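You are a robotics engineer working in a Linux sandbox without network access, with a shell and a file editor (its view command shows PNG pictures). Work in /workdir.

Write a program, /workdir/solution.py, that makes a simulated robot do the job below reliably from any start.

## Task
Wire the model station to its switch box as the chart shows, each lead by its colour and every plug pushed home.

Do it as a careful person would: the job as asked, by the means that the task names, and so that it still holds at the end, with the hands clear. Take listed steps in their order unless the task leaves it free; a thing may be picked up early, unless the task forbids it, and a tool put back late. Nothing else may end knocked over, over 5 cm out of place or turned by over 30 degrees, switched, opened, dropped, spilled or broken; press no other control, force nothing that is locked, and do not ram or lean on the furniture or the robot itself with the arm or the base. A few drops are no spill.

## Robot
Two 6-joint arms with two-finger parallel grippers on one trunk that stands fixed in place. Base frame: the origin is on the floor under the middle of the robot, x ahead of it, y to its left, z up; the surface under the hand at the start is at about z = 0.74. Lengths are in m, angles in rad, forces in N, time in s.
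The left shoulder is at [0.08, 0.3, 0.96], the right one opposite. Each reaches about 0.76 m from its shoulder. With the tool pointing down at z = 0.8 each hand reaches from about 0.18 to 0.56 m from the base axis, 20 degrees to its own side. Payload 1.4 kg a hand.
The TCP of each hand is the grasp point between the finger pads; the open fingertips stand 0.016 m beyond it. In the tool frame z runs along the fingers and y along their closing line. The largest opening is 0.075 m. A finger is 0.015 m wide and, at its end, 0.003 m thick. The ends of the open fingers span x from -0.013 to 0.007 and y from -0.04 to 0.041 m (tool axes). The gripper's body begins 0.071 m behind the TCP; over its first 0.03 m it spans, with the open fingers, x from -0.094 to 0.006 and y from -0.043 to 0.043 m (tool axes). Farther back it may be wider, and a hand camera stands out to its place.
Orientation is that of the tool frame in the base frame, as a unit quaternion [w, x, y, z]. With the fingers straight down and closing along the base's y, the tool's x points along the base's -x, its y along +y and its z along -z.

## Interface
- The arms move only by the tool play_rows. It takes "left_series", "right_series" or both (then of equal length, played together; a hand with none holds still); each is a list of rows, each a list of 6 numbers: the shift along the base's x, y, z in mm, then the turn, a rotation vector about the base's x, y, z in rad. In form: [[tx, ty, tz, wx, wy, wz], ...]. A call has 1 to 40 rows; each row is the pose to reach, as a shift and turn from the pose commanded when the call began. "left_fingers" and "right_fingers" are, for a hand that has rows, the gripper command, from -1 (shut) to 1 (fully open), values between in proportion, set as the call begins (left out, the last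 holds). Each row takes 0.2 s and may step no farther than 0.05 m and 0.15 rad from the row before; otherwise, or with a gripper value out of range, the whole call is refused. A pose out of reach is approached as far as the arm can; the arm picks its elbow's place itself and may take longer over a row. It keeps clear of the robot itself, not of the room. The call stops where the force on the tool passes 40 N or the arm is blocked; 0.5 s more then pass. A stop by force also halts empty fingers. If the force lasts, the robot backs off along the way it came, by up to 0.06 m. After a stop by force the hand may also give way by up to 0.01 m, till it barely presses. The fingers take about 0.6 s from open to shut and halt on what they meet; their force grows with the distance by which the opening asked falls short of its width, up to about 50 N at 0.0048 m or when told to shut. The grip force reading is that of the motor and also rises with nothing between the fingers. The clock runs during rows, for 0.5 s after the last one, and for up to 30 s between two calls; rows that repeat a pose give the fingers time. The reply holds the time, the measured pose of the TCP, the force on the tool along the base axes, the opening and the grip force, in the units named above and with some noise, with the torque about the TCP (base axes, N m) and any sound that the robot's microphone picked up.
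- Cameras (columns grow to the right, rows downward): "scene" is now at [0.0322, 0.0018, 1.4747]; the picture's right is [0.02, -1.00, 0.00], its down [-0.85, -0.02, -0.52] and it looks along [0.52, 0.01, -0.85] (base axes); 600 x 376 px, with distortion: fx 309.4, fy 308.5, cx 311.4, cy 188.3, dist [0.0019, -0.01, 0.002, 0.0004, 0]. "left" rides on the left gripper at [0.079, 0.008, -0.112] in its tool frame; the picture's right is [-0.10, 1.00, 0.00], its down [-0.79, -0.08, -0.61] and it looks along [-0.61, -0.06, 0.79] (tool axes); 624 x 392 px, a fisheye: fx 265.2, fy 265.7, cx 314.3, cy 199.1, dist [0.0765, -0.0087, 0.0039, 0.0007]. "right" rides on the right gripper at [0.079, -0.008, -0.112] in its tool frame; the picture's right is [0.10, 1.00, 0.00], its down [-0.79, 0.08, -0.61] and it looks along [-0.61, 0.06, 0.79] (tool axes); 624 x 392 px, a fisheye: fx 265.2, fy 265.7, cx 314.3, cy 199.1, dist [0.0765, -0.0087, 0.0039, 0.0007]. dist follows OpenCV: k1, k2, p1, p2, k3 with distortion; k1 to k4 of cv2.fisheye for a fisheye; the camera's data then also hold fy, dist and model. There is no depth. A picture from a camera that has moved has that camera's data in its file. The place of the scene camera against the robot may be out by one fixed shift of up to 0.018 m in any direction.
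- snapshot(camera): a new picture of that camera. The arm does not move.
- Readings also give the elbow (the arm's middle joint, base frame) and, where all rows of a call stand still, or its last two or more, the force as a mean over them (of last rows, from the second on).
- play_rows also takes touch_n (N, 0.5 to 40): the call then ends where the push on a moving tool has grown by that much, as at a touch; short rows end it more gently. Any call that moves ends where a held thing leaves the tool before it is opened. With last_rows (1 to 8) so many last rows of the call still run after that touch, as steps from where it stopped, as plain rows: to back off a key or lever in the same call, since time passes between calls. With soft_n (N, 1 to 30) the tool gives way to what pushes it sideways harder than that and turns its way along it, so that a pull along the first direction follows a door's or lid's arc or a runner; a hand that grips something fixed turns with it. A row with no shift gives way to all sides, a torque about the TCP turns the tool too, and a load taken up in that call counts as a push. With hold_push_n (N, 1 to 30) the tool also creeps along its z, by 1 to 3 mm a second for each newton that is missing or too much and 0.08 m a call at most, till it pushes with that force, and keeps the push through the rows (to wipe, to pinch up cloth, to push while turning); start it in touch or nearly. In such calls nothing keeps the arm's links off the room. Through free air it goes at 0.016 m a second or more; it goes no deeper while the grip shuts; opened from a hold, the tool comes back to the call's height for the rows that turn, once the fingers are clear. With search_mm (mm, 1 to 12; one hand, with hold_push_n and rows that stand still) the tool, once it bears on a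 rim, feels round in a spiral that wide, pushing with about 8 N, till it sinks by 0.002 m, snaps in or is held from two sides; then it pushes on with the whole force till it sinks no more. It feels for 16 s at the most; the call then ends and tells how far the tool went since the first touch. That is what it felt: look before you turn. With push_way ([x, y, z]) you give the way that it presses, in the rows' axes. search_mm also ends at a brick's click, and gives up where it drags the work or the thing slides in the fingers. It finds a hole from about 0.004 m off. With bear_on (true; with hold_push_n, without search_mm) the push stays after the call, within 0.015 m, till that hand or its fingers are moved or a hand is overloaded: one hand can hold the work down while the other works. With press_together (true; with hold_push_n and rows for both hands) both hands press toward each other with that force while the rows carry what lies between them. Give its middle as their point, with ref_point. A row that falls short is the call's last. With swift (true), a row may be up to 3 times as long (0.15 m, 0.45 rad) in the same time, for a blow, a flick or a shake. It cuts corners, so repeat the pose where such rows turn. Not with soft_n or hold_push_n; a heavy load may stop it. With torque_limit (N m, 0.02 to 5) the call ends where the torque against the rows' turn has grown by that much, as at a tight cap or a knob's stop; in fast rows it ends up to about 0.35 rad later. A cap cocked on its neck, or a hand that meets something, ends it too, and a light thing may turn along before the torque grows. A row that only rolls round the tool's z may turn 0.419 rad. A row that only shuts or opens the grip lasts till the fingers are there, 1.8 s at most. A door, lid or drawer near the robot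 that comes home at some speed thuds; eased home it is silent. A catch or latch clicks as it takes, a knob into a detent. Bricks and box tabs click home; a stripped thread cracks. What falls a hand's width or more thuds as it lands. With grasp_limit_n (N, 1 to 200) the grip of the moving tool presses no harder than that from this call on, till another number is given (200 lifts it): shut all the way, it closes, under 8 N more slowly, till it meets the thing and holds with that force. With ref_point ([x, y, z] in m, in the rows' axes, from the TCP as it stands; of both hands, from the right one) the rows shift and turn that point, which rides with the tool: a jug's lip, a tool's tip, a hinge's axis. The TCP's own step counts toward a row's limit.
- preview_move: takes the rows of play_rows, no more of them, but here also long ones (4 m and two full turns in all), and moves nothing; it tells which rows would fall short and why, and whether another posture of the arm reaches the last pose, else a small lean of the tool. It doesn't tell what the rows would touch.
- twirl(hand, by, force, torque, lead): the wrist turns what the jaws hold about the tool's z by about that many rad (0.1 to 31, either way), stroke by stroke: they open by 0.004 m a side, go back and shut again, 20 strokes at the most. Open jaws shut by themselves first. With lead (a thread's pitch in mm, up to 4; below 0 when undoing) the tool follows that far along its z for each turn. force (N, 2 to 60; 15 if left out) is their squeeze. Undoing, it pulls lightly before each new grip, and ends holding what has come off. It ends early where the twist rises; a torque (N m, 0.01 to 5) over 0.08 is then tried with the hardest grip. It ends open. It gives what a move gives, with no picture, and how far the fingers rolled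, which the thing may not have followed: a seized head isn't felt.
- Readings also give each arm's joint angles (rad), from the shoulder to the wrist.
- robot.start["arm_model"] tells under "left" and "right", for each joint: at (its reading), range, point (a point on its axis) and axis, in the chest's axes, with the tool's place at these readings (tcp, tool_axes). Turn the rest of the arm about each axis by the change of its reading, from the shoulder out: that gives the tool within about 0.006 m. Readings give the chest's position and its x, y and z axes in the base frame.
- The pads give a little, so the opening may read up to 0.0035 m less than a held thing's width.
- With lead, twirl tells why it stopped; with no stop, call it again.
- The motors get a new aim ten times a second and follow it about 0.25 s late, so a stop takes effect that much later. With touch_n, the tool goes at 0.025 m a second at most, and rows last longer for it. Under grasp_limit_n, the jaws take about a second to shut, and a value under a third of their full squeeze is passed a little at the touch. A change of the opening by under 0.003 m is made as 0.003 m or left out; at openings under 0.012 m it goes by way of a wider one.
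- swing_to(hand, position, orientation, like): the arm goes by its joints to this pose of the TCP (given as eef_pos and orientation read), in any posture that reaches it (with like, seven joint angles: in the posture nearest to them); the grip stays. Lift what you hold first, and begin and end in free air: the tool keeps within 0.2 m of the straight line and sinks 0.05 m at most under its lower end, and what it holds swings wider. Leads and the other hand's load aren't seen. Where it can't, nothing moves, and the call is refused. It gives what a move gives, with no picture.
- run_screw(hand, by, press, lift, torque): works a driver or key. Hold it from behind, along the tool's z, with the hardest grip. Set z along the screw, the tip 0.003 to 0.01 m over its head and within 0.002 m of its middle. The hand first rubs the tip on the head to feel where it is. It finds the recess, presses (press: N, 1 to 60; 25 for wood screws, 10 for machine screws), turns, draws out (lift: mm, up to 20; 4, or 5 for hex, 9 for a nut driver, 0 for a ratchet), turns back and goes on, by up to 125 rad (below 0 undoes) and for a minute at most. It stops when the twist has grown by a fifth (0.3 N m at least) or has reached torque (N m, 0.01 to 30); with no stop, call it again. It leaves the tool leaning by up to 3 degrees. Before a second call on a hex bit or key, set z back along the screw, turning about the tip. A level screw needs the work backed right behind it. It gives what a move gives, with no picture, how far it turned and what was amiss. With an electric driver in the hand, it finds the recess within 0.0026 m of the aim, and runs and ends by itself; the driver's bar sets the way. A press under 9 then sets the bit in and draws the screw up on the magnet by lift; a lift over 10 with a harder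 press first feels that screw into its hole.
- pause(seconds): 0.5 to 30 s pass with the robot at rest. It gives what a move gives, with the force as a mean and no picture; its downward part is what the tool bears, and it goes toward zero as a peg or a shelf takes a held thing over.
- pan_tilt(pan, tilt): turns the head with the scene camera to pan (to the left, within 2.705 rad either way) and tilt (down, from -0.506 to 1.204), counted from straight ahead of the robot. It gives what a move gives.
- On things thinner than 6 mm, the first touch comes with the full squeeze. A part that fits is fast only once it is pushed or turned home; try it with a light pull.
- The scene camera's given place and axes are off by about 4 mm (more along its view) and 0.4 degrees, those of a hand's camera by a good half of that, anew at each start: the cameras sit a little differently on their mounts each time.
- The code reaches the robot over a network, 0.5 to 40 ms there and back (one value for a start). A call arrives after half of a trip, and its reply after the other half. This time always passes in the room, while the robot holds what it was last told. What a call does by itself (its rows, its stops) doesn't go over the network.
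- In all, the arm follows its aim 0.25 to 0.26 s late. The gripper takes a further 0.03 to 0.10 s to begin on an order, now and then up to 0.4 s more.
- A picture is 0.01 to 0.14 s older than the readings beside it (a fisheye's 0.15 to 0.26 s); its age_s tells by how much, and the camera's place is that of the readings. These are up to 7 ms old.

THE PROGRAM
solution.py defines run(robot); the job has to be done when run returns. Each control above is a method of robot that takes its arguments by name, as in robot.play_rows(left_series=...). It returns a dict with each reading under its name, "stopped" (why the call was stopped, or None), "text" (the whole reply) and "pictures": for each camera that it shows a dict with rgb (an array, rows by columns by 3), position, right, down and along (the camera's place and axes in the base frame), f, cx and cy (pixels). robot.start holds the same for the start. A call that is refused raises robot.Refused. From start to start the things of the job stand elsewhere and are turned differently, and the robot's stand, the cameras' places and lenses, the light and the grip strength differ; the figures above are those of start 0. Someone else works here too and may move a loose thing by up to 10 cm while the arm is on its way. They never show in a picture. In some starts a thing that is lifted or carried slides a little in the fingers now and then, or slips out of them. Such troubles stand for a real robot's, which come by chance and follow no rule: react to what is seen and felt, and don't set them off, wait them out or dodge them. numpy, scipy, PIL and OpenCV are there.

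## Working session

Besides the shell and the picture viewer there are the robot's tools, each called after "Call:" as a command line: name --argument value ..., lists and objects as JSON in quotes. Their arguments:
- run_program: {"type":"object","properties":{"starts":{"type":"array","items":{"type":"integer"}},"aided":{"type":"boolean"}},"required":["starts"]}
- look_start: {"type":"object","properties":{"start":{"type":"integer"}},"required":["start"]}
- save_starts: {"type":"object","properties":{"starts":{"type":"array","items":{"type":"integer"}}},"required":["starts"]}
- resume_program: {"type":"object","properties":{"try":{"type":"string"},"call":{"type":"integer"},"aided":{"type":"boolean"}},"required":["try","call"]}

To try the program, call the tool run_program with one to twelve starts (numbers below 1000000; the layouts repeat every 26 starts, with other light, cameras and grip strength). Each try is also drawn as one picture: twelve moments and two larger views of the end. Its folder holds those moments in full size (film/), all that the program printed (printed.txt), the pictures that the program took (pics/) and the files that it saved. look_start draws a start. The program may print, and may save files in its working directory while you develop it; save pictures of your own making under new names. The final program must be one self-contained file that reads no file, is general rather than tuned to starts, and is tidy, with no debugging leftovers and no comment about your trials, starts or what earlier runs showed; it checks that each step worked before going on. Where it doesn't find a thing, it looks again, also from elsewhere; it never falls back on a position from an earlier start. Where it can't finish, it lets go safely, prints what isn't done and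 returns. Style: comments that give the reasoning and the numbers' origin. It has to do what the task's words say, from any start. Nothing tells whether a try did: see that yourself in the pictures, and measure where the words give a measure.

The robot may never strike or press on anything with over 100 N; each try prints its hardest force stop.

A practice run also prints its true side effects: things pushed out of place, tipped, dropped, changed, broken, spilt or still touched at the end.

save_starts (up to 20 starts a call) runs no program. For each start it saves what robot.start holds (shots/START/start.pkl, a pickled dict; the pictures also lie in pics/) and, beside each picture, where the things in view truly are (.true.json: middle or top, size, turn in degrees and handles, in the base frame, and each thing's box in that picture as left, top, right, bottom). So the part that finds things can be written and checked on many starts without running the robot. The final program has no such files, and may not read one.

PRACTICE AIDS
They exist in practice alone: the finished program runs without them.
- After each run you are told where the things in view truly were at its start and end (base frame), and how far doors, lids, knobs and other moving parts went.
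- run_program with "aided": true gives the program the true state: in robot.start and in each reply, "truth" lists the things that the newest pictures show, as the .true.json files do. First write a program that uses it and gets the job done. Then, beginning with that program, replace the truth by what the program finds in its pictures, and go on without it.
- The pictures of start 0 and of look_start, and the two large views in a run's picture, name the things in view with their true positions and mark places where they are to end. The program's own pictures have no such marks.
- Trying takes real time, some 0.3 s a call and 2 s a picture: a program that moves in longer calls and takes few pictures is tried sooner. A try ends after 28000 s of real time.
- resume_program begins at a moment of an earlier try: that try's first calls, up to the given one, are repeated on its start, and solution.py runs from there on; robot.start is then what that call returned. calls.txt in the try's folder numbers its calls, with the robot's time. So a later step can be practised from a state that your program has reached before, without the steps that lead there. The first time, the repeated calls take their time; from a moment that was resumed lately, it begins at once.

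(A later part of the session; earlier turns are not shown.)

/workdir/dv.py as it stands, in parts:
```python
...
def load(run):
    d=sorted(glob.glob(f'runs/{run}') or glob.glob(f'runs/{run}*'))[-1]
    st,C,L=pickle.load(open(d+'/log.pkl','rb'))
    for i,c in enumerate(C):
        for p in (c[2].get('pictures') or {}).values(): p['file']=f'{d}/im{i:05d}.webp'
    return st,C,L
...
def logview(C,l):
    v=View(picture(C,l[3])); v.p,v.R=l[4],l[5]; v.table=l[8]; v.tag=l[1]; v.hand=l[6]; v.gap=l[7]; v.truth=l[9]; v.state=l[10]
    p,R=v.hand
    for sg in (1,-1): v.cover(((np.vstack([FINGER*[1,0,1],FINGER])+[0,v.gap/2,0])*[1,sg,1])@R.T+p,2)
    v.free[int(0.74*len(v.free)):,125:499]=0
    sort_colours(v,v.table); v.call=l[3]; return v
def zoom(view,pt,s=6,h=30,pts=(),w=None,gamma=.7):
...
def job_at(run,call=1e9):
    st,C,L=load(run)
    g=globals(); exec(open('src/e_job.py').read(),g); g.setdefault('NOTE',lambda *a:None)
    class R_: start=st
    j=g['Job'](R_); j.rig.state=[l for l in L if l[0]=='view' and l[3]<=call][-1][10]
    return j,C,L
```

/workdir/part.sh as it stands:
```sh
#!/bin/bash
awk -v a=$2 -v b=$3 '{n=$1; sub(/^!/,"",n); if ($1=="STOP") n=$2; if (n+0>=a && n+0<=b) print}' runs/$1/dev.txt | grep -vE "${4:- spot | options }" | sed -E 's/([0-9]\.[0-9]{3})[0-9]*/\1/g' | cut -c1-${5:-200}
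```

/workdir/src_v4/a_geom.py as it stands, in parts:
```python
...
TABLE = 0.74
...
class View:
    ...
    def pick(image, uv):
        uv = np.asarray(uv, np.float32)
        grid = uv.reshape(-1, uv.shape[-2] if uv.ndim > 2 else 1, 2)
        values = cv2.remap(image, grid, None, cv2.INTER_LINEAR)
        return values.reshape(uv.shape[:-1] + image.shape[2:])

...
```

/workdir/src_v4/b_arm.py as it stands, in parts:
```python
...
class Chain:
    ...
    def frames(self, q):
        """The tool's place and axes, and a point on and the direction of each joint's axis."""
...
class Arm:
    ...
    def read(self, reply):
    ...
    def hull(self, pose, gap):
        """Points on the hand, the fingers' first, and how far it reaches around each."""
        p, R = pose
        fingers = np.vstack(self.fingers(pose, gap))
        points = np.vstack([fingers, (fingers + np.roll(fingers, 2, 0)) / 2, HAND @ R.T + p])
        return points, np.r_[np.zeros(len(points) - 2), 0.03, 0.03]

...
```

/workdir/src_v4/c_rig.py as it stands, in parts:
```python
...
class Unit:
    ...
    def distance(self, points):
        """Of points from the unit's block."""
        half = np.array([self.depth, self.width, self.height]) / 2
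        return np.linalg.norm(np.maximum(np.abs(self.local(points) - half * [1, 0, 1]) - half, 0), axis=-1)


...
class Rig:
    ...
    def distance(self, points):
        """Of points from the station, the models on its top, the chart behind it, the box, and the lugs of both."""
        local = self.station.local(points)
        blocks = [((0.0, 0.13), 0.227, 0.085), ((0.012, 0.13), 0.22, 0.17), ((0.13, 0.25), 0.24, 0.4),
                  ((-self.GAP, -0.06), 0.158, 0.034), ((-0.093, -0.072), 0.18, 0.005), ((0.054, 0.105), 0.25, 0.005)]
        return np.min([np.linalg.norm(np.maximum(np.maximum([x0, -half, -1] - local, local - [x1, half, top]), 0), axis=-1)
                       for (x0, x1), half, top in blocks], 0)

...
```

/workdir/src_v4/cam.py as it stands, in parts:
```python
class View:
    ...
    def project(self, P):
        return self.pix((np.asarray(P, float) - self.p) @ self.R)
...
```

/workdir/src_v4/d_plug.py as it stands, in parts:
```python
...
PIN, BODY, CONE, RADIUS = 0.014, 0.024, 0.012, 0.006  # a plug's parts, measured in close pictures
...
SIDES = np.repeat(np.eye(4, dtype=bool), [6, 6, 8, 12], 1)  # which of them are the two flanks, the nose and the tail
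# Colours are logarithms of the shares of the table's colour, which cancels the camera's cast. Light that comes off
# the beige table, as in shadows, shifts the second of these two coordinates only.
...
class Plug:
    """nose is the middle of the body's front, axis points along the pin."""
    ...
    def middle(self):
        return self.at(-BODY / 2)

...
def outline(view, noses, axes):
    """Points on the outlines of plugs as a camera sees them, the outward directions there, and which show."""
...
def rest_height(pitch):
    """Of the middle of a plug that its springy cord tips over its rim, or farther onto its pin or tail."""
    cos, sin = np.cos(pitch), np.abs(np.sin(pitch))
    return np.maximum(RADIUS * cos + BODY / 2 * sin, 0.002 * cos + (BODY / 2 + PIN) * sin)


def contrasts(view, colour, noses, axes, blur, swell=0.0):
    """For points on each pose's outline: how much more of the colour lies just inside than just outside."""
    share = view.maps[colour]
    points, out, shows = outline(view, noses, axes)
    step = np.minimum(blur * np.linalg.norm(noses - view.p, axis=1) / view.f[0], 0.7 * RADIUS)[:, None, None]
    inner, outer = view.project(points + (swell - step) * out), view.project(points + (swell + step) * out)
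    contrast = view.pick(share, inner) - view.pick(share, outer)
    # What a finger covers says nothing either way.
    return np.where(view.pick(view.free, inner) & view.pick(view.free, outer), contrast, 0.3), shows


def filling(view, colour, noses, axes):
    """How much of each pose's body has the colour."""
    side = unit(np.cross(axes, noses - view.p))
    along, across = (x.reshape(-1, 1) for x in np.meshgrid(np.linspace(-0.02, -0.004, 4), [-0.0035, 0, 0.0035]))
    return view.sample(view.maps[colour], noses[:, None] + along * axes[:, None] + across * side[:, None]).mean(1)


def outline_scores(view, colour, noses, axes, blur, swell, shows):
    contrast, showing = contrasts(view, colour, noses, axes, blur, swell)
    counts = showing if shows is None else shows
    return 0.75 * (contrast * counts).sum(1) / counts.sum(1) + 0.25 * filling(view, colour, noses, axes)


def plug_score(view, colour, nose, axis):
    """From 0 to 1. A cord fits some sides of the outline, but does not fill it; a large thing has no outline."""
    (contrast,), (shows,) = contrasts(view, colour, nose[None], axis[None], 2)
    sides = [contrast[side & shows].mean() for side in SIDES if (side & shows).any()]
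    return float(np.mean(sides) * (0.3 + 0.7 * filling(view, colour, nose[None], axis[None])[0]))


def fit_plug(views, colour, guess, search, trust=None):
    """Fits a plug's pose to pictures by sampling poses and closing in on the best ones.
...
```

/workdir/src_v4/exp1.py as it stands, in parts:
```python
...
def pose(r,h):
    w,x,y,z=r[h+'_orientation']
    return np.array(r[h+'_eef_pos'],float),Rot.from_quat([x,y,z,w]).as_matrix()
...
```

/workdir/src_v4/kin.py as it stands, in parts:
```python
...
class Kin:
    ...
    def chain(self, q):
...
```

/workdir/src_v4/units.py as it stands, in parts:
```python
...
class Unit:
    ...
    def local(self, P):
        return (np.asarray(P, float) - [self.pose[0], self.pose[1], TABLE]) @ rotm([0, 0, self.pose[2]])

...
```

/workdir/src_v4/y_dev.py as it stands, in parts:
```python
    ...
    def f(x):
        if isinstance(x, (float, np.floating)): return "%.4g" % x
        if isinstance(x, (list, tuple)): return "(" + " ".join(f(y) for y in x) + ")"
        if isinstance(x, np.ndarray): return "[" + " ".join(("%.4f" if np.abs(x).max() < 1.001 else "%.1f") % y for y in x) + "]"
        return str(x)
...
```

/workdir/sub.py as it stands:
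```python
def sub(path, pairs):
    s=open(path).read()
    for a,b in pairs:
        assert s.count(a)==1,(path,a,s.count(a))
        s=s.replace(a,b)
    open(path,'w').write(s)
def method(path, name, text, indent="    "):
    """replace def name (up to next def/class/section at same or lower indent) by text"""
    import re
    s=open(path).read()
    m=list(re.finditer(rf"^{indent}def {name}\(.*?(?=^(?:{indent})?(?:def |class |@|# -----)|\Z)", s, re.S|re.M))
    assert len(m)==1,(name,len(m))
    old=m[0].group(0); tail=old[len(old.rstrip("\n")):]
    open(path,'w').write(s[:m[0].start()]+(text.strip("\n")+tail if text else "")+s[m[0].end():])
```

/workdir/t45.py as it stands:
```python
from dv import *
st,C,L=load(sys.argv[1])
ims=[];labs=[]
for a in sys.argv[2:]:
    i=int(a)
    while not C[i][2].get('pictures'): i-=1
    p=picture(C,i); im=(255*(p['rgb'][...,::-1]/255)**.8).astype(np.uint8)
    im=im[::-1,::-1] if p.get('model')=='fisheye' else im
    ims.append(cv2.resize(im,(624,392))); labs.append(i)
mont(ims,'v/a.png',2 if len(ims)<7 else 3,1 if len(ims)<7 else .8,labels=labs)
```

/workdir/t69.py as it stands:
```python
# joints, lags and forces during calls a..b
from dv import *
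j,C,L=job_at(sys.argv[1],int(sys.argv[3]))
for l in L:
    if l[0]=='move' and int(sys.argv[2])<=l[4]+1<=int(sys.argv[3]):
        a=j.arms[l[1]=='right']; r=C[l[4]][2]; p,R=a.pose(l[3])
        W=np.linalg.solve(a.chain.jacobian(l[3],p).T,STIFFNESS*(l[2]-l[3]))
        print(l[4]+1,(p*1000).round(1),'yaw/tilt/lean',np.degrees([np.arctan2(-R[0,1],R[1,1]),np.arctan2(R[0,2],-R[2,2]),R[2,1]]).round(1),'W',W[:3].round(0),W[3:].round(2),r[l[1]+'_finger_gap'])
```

View /workdir/v/a.png

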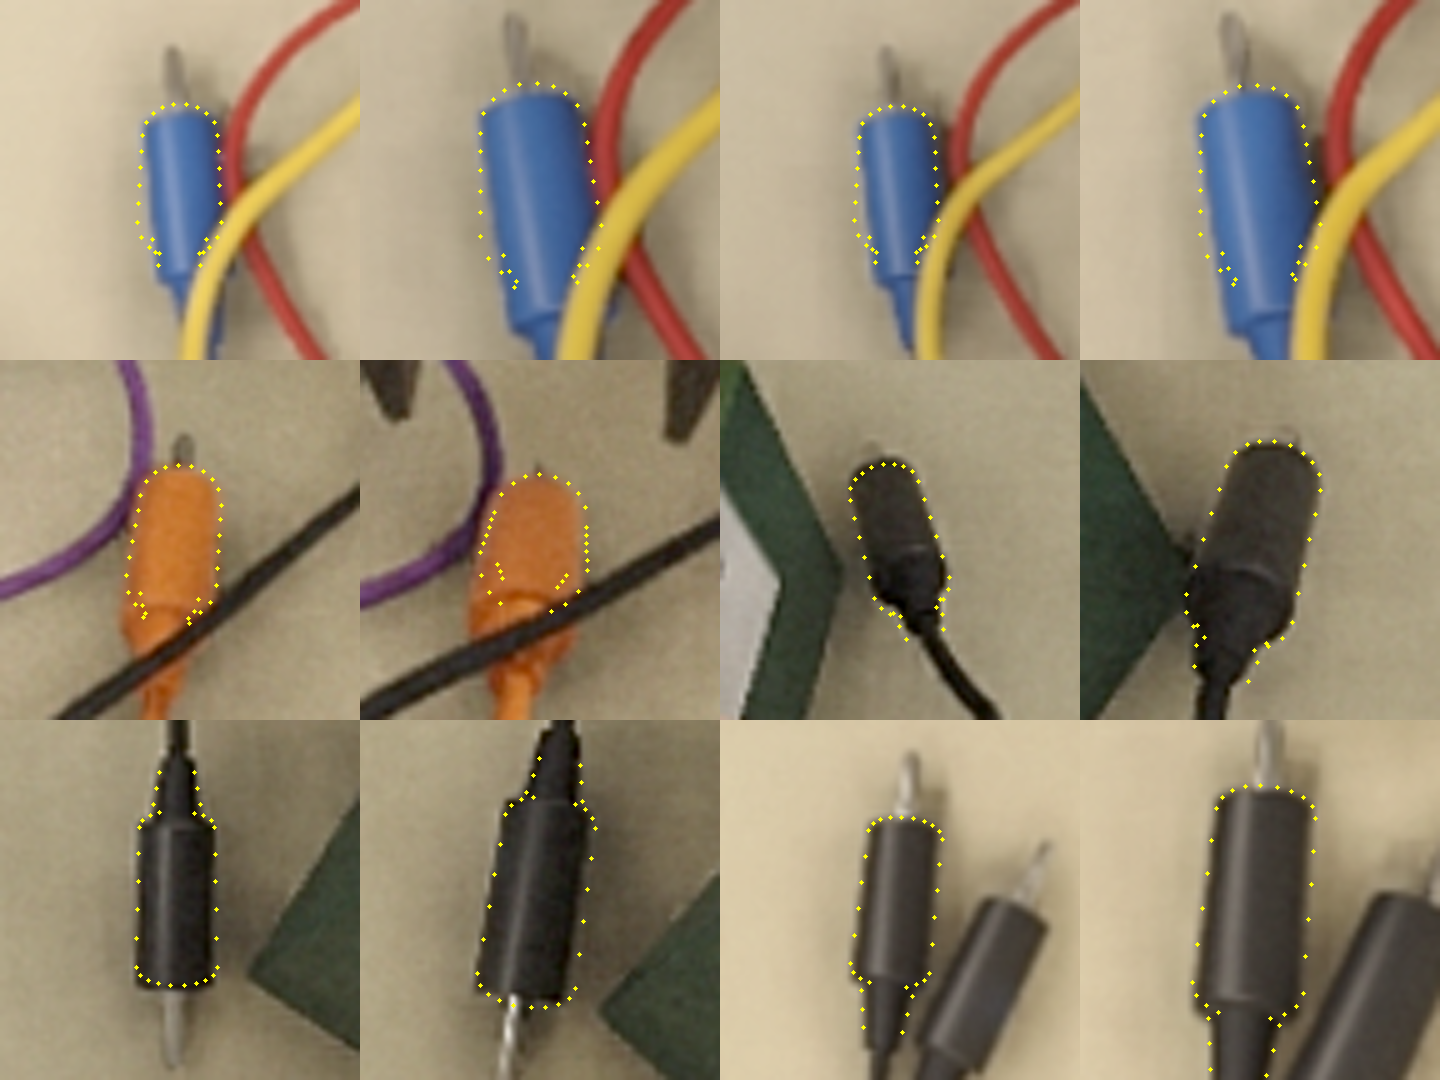

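```bash
cd /workdir && cat > t73.py <<'E'
# all close fits of a run: old result vs present code, with truth tilt
from dv import *
import re
out=[]
for d in sorted(glob.glob(f'runs/{sys.argv[1]}*')):
    st,C,L=load(d[5:]); T=open(d+'/dev.txt').read().split('\n')
    for i,l in enumerate(T):
        if not re.match(r'\d+ plug \[',l): continue
        call=int(l.split()[0])
        h=next(x for x in T[i::-1] if ' hover ' in x); g=next(x for x in T[i::-1] if ' grip (' in x); colour=g.split()[4]
        m,ax=[np.array(x.split(),float) for x in re.findall(r'\[(.*?)\]',h)[:2]]
        LL=[x for x in L if x[0]=='view' and x[3] in (int(h.split()[0])-1,call-1)]; V=[logview(C,x) for x in LL]
        p=fit_plug(V,colour,Plug(m+ax*BODY/2,ax),(0.004,0.001,0.004,0.04,0.15),(0.03,0.02,0.003 if LL[-1][11] else 0.006,0.3,0.2))
        om,oa=[np.array(x.split(),float) for x in re.findall(r'\[(.*?)\]',l)[:2]]
        tr=[(np.array(a.split(),float),int(b)) for a,b in re.findall(r'\(\[(.*?)\] (\d+)\)',l)]; tr=[t for t in tr if np.linalg.norm(t[0]-p.middle)<.018]
        t=90-tr[0][1] if tr else np.nan
        out.append((oa[1],np.degrees(p.pitch),t,(p.middle[2]-TABLE-rest_height(p.pitch))*1000,p.score))
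        if abs(oa[1])>8 or abs(np.degrees(p.pitch))>8 or t>5: print(d[-2:],call,colour,np.round(out[-1],1),LL[-1][11])
A=np.array(out); f=A[:,2]<3; print(len(A),f.sum(),np.median(A[f],0),A[f].std(0),np.percentile(A[:,3],[5,50,95]))
E
python - <<'E'
from sub import *
sub('/workdir/src/d_plug.py',[
('''def contrasts(view, colour, noses, axes, blur, swell=0.0):
    """For points on each pose's outline: how much more of the colour lies just inside than just outside."""
''','''def contrasts(view, colour, noses, axes, blur, swell=0.0):
    """For points on each pose's outline: how much more of the colour lies just inside than just outside, whether the
    plug itself lets the point show, and how much another lead covers it."""
'''),
('''    return np.where(view.pick(view.free, inner) & view.pick(view.free, outer), contrast, 0.3), shows
''','''    contrast = np.where(view.pick(view.free, inner) & view.pick(view.free, outer), contrast, NEUTRAL)
    return contrast, shows, np.maximum(view.pick(view.clutter, inner) - 2 * view.pick(share, inner), 0)
'''),
('''    # What a finger covers says nothing either way.
''',''),
('''    contrast, showing = contrasts(view, colour, noses, axes, blur, swell)
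    counts = showing if shows is None else shows
    return 0.75 * (contrast * counts).sum(1) / counts.sum(1) + 0.25 * filling(view, colour, noses, axes)
''','''    contrast, showing, covered = contrasts(view, colour, noses, axes, blur, swell)
    counts = (showing if shows is None else shows) * (1 - covered)
    return 0.75 * ((contrast - NEUTRAL) * counts).mean(1) + 0.25 * filling(view, colour, noses, axes)
'''),
("    (contrast,), (shows,) = contrasts(","    (contrast,), (shows,), _ = contrasts("),
('''# Colours are logarithms''','''NEUTRAL = 0.3  # the contrast counted for a hidden point, which speaks neither for a pose nor against it
# Colours are logarithms'''),
])
E
time python t73.py 019
```

```text
26 644 blue [-17.6 -17.4  19.    0.1   1. ] True
28 811 blue [-7.2 -6.9  9.  -1.   0.9] True
28 1009 black [-27.  -26.8   nan  -2.5   0.7] False
28 1027 black [-21.2 -18.7   nan  -8.2   0.5] False
28 1061 black [10.   9.1  nan -4.3  0.7] False
28 1075 black [13.6 12.3  nan 10.4  0.8] False
28 1109 black [-12.2 -11.3   nan  -1.1   0.8] False
28 1149 black [8.7 7.5 nan 3.3 0.7] False
29 297 black [-16.7 -10.2   nan   1.8   0.7] False
29 435 black [-14.2 -12.7   nan   3.5   0.7] False
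29 851 blue [-8.4 -8.3 10.  -1.3  0.9] True
30 599 blue [-4.9 -4.8  8.  -0.8  1. ] True
34 659 blue [-40.2 -35.4   0.   -1.3   0.8] True
34 673 blue [-18.3 -16.4   0.   -2.2   0.4] True
34 687 blue [-42.2 -25.5   0.   -1.6   0.8] True
42 212 black [-8.8 -3.9  nan  2.1  0.8] False
47 341 orange [-17.6   6.6   0.   -2.4   0.8] True
47 498 black [-15.4 -15.2   nan   0.5   0.9] True
47 957 blue [-12.4 -11.8  14.   -0.6   0.9] True
279 145 [ 1.8     3.1149  0.     -1.2128  0.9323] [6.1821 5.5816 0.     1.4989 0.1052] [-2.9776 -1.0151  1.8295]
real	0m44.067s
user	0m43.631s
sys	0m0.418s
```

```bash
cd /workdir && cat > t74.py <<'E'
from dv import *
import re
run,call=sys.argv[1].split(':'); call=int(call)
st,C,L=load(run); T=open(glob.glob(f'runs/{run}*')[0]+'/dev.txt').read().split('\n')
i=next(k for k,l in enumerate(T) if l.startswith(f'{call} plug'))
h=next(l for l in T[i::-1] if ' hover ' in l); g=next(l for l in T[i::-1] if ' grip ' in l); colour=g.split()[4]
m,ax=[np.array(x.split(),float) for x in re.findall(r'\[(.*?)\]',h)[:2]]
V=[logview(C,l) for l in L if l[0]=='view' and l[3] in (int(h.split()[0])-1,call-1)]
tiles=[]
for s in (1e-3,0.15):
    p=fit_plug(V,colour,Plug(m+ax*BODY/2,ax),(0.004,0.001,0.004,0.04,s),(0.03,0.02,0.003,0.3,s*1.3))
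    print(p.middle,np.degrees([p.yaw,p.pitch]),p.score,[outline_scores(v,colour,p.nose[None],p.axis[None],1.4,0,None) for v in V])
    for v in V:
        print(np.array(contrasts(v,colour,p.nose[None],p.axis[None],1.4))[:,0].round(1))
        tiles.append(zoom(v,p.middle,5,36,outline(v,p.nose[None],p.axis[None])[0][0]))
for v in V:
    v.rgb=np.dstack([v.maps[colour]]*3)*255; tiles.append(zoom(v,p.middle,5,36))
    v.rgb=np.dstack([v.free]*3)*255.; tiles.append(zoom(v,p.middle,5,36))
cv2.imwrite('v/a.png',np.vstack([np.hstack(tiles[i:i+4]) for i in range(0,len(tiles),4)]))
E
python t74.py 019_start34:659
```

```text
[0.2782 0.1685 0.7476] [47.7651 -0.0228] 0.6765877604484558 [array([0.4561], dtype=float32), array([0.502], dtype=float32)]
[[ 0.6  0.6  0.9  0.8  1.   0.3  0.   0.   1.   1.   1.   0.8  0.9  1.   1.   1.   0.9  0.7  0.7  0.4  0.7  0.   0.9  0.   0.1  0.   0.5  0.   0.   0.   0.  -0.2]
 [ 1.   1.   1.   1.   1.   1.   1.   1.   1.   1.   1.   1.   1.   1.   1.   1.   1.   1.   1.   1.   1.   1.   1.   1.   0.   0.   1.   1.   1.   1.   1.   1. ]
 [ 0.   0.   0.   0.   0.   0.   1.   0.2  0.   0.   0.   0.   0.   0.   0.   0.   0.   0.   0.   0.   0.   1.   0.   1.   0.   0.5  0.   1.   0.   1.   0.9  0.6]]
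[[ 0.6  0.9  1.   1.   1.   0.7  0.   0.   0.8  1.   1.   0.8  0.9  1.   1.   1.   1.   0.8  0.8  0.8  0.9  0.   0.5  0.   0.   0.   0.6  0.   0.4  0.   0.  -0.6]
 [ 1.   1.   1.   1.   1.   1.   1.   1.   1.   1.   1.   1.   1.   1.   1.   1.   1.   1.   1.   1.   1.   1.   1.   1.   0.   0.   1.   1.   1.   1.   1.   1. ]
 [ 0.   0.   0.   0.   0.   0.   1.   1.   0.   0.   0.   0.   0.   0.   0.   0.   0.   0.   0.   0.   0.   1.   0.   1.   0.   1.   0.   1.   0.   1.   0.1  1. ]]
[0.2778 0.1689 0.7552] [ 42.4552 -35.4703] 0.7631439566612244 [array([0.4886], dtype=float32), array([0.3852], dtype=float32)]
[[0.  0.1 0.3 0.6 1.  1.  0.4 1.  1.  1.  1.  1.  1.  0.9 0.7 0.4 0.3 0.2 0.3 0.7 0.  0.2 0.4 0.7 0.7 1.  0.9 1.  1.  0.9 1.  0.6]
 [1.  1.  1.  1.  1.  1.  1.  1.  1.  1.  1.  1.  1.  1.  1.  1.  1.  1.  1.  1.  1.  1.  1.  1.  1.  1.  0.  0.  1.  1.  1.  1. ]
 [0.  0.  0.  0.  0.  0.  0.  0.  0.  0.  0.  0.  0.  0.  0.  0.  0.  0.  0.  0.  0.  0.  0.  0.  0.  0.  0.  0.  0.  0.  0.  0. ]]
[[0.  0.1 0.4 0.8 1.  1.  0.  0.9 0.5 0.4 0.5 1.  1.  0.9 0.4 0.2 0.3 0.2 0.4 1.  0.1 0.  0.9 0.  0.  1.  1.  1.  0.9 0.6 0.8 0.2]
 [1.  1.  1.  1.  1.  1.  1.  1.  1.  1.  1.  1.  1.  1.  1.  1.  1.  1.  1.  1.  1.  1.  1.  1.  1.  1.  0.  0.  0.  0.  1.  1. ]
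 [0.  0.  0.  0.  0.  0.  0.4 0.  0.1 0.2 0.  0.  0.  0.  0.  0.  0.  0.  0.  0.  0.  1.  0.  0.1 0.  0.  0.  0.  0.  0.  0.  0. ]]
```

View /workdir/v/a.png

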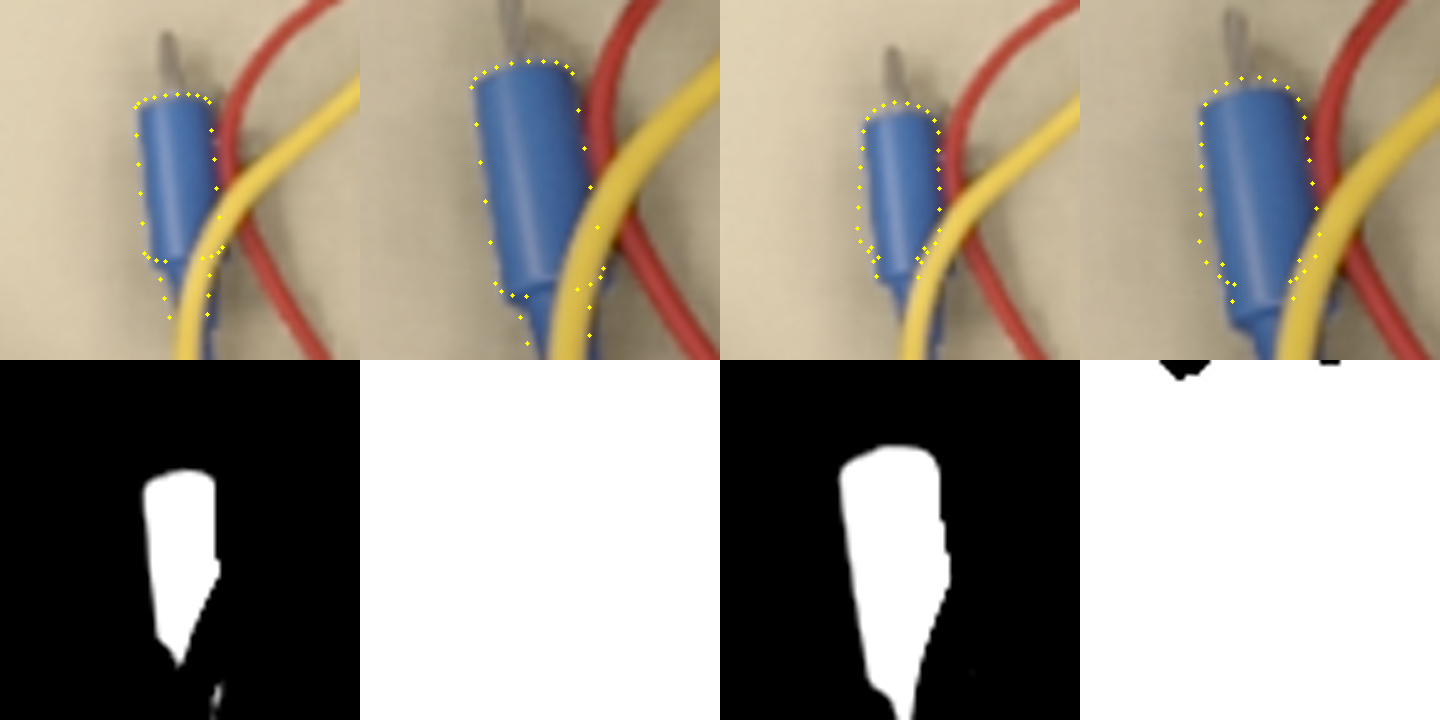

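```bash
cd /workdir && python - <<'E'
from sub import *
method('/workdir/src/d_plug.py','contrasts','''
def contrasts(view, colour, noses, axes, blur, swell=0.0):
    """For points on each pose's outline: how much more of the colour lies just inside than just outside, whether the
    plug itself lets the point show, and how much of another lead lies there, whose edge it might be."""
    points, out, shows = outline(view, noses, axes)
    step = np.minimum(blur * np.linalg.norm(noses - view.p, axis=1) / view.f[0], 0.7 * RADIUS)[:, None, None]
    pixels = view.project([points + (swell - step) * out, points + (swell + step) * out])
    share = view.pick(view.maps[colour], pixels)
    return (np.where(view.pick(view.free, pixels).all(0), share[0] - share[1], NEUTRAL), shows,
            np.maximum(view.pick(view.clutter, pixels) - 2 * share, 0).max(0))
''',indent='')
E
time python t73.py 019
```

```text
26 644 blue [-17.6 -17.7  19.    0.1   1. ] True
28 811 blue [-7.2 -9.3  9.  -1.5  0.9] True
28 1009 black [-27.  -26.8   nan  -2.4   0.7] False
28 1027 black [-21.2 -18.9   nan  -8.7   0.5] False
28 1061 black [10.   9.1  nan -4.3  0.7] False
28 1075 black [13.6 12.3  nan 10.4  0.8] False
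28 1109 black [-12.2 -11.3   nan  -1.1   0.8] False
28 1149 black [8.7 8.7 nan 3.3 0.6] False
29 297 black [-16.7 -10.2   nan   1.8   0.7] False
29 435 black [-14.2 -13.5   nan   2.8   0.7] False
29 851 blue [-8.4 -6.9 10.  -1.4  0.9] True
30 599 blue [-4.9 -5.2  8.  -1.4  1. ] True
34 659 blue [-40.2 -15.4   0.    0.6   0.7] True
34 673 blue [-18.3 -13.4   0.   -4.3   0.3] True
34 687 blue [-42.2  -5.6   0.    0.5   0.7] True
42 212 black [-8.8 -3.9  nan  2.1  0.8] False
47 341 orange [-17.6   2.1   0.   -0.8   0.8] True
47 498 black [-15.4 -15.2   nan   0.5   0.9] True
47 957 blue [-12.4 -12.2  14.   -0.2   0.9] True
279 145 [ 1.8     2.9219  0.     -1.1608  0.9324] [6.1821 4.2865 0.     1.515  0.1071] [-2.9851 -0.9923  1.6951]
real	0m43.130s
user	0m43.105s
sys	0m0.212s
```

```bash
cd /workdir && ./part.sh 019_start28 183 215 "spot" 220; python t69.py 019_start28 192 203; cat > t75.py <<'E'
from dv import *
j,C,L=job_at(sys.argv[1],int(sys.argv[2]))
l=[l for l in L if l[0]=='move' and l[4]+1==int(sys.argv[2])][0]; a=j.arms[l[1]=='right']
pts,r=a.hull(a.pose(l[3]),C[l[4]][2][l[1]+'_finger_gap']); d=j.rig.distance(pts)-r
for i in np.argsort(d)[:6]: print(i,len(pts),d[i].round(4),j.rig.station.local(pts[i]))
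print(j.rig.station.local(a.chain.frames(l[3])[2]))
E
python t75.py 019_start28 199
```

```text
186 options ((purple -0.3))
186 grip (purple 1) purple right body 0.008 [35.0 0.0 0.0] True [0.531 -0.172 0.746] -30 (0 0 0 1 12 12) 
188 hover [0.532 -0.170 0.746] [0.874 -0.484 0.000] 0.985
190 plug [0.535 -0.170 0.743] [-29.2 0.3] -2.886 0.929 
STOP 195 ['stopped in row 2 (right hand): the force on the tool passed its limit at 40 N (the readings are from after the stop); the commanded pose is now the measured one']
!195 purple1: the arm was stopped
200 options ((purple 2.7))
200 grip (purple 1) purple right body 0.008 [35.0 0.0 0.0] True [0.529 -0.171 0.746] -33 (0 0 0 0 12 12) 
202 hover [0.530 -0.171 0.746] [0.847 -0.530 0.000] 0.986
204 plug [0.531 -0.171 0.745] [-32.3 -0.8] -1.013 0.934 
211 down [-4.3 -3.1 2.9] [-4.9 -2.3 8.2]
213 held [-0.010 0.000 0.022] [-0.821 -0.000 0.569] 0.010
192 [ 521.7 -169.   773.5] yaw/tilt/lean [-28.8  30.3  -1.5] W [ 4.  2. -8.] [-0.39 -0.07 -0.1 ] 0.0274
193 [ 521.6 -168.8  773.1] yaw/tilt/lean [-28.8  30.3  -1.5] W [ 5.  2. -9.] [-0.45 -0.03 -0.15] 0.0274
194 [ 521.3 -168.8  771.7] yaw/tilt/lean [-28.9  30.3  -1.4] W [  7.   3. -11.] [-0.53  0.05 -0.2 ] 0.0274
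195 [ 521.2 -172.   757.7] yaw/tilt/lean [-29.6  30.3  -1.8] W [ 5.  3. -7.] [-0.34  0.21 -0.18] 0.0281
196 [ 520.  -172.7  791. ] yaw/tilt/lean [-29.6  29.9  -2.2] W [-2. -1.  3.] [ 0.18 -0.07  0.05] 0.0281
197 [ 269.3 -449.4  946.7] yaw/tilt/lean [-0.3 -0.6 -0.1] W [ 1. -2.  3.] [0.45 0.1  0.01] 0.0281
199 [ 527.2 -179.4  869.2] yaw/tilt/lean [59.5  6.6 -0.4] W [12.  3.  3.] [-0.66  2.94  0.17] 0.0747
201 [ 522.2 -167.2  843.5] yaw/tilt/lean [-32.8  29.9  -0.3] W [-3. -1.  0.] [ 0.18 -0.8   0.19] 0.0278
203 [ 522.7 -167.   783.8] yaw/tilt/lean [-32.4  30.3  -0.3] W [-4. -3. -3.] [ 0.47 -1.51  0.69] 0.0278
29 62 0.0235 [-0.0083 -0.2319  0.1704]
37 62 0.0301 [ 0.0072 -0.2497  0.1573]
31 62 0.0305 [-0.0129 -0.2377  0.1571]
5 62 0.0319 [-0.0001 -0.2178  0.1995]
35 62 0.0362 [-0.0242 -0.2224  0.1703]
3 62 0.0385 [-0.0165 -0.2459  0.1414]
[[-0.4636 -0.4011  0.1792]
 [-0.4443 -0.396   0.2201]
 [-0.2461 -0.3442  0.3867]
 [-0.0025 -0.2803  0.375 ]
 [ 0.0467 -0.2675  0.3081]
 [ 0.013  -0.2713  0.2674]]
```

```bash
cd /workdir && python t75.py 019_start28 193; python t69.py 019_start28 205 212;  python t45.py 019_start28 188 190 202 204
```

```text
34 62 0.0089 [-0.0069 -0.2326  0.0551]
10 62 0.0136 [-0.0136 -0.2151  0.0751]
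58 62 0.0189 [-0.0188 -0.2126  0.087 ]
53 62 0.021 [ 0.0353 -0.2402  0.1755]
8 62 0.0232 [-0.0001 -0.2502  0.035 ]
11 62 0.0247 [ 0.0417 -0.2447  0.1179]
[[-0.4636 -0.4011  0.1792]
 [-0.4449 -0.394   0.2201]
 [-0.2687 -0.3269  0.4049]
 [-0.0735 -0.2524  0.2637]
 [-0.0125 -0.2293  0.2109]
 [-0.0294 -0.2527  0.1665]]
205 [ 521.7 -168.7  777.6] yaw/tilt/lean [-31.8  30.6  -0.6] W [ 5.  2. -4.] [-0.46  0.72 -0.32] 0.0278
206 [ 521.  -169.   776.1] yaw/tilt/lean [-32.   29.9  -1.1] W [ 3.  1. -7.] [-0.18 -0.33  0.07] 0.0274
207 [ 520.1 -169.   773.2] yaw/tilt/lean [-32.  30.  -1.] W [ 7.  3. -8.] [-0.59  0.69 -0.36] 0.0274
208 [ 519.9 -170.6  757.2] yaw/tilt/lean [-32.7  29.6  -1.4] W [ 0. -0. -3.] [ 0.17 -0.4   0.22] 0.0278
209 [ 519.9 -170.3  757.2] yaw/tilt/lean [-32.4  29.7  -1.4] W [ 1.  0. -4.] [ 0.17 -0.42  0.25] 0.0274
210 [ 519.9 -170.2  756.9] yaw/tilt/lean [-32.4  29.7  -1.4] W [ 2.  0. -6.] [ 0.1  -0.43  0.27] 0.0274
211 [ 518.9 -170.   755.9] yaw/tilt/lean [-31.9  29.8  -1.3] W [  8.   4. -10.] [-0.59  1.07 -0.47] 0.0274
212 [ 522.2 -166.9  755.7] yaw/tilt/lean [-31.9  30.3  -0.2] W [ 6.  3. -9.] [-0.51  0.68 -0.32] 0.0111
```

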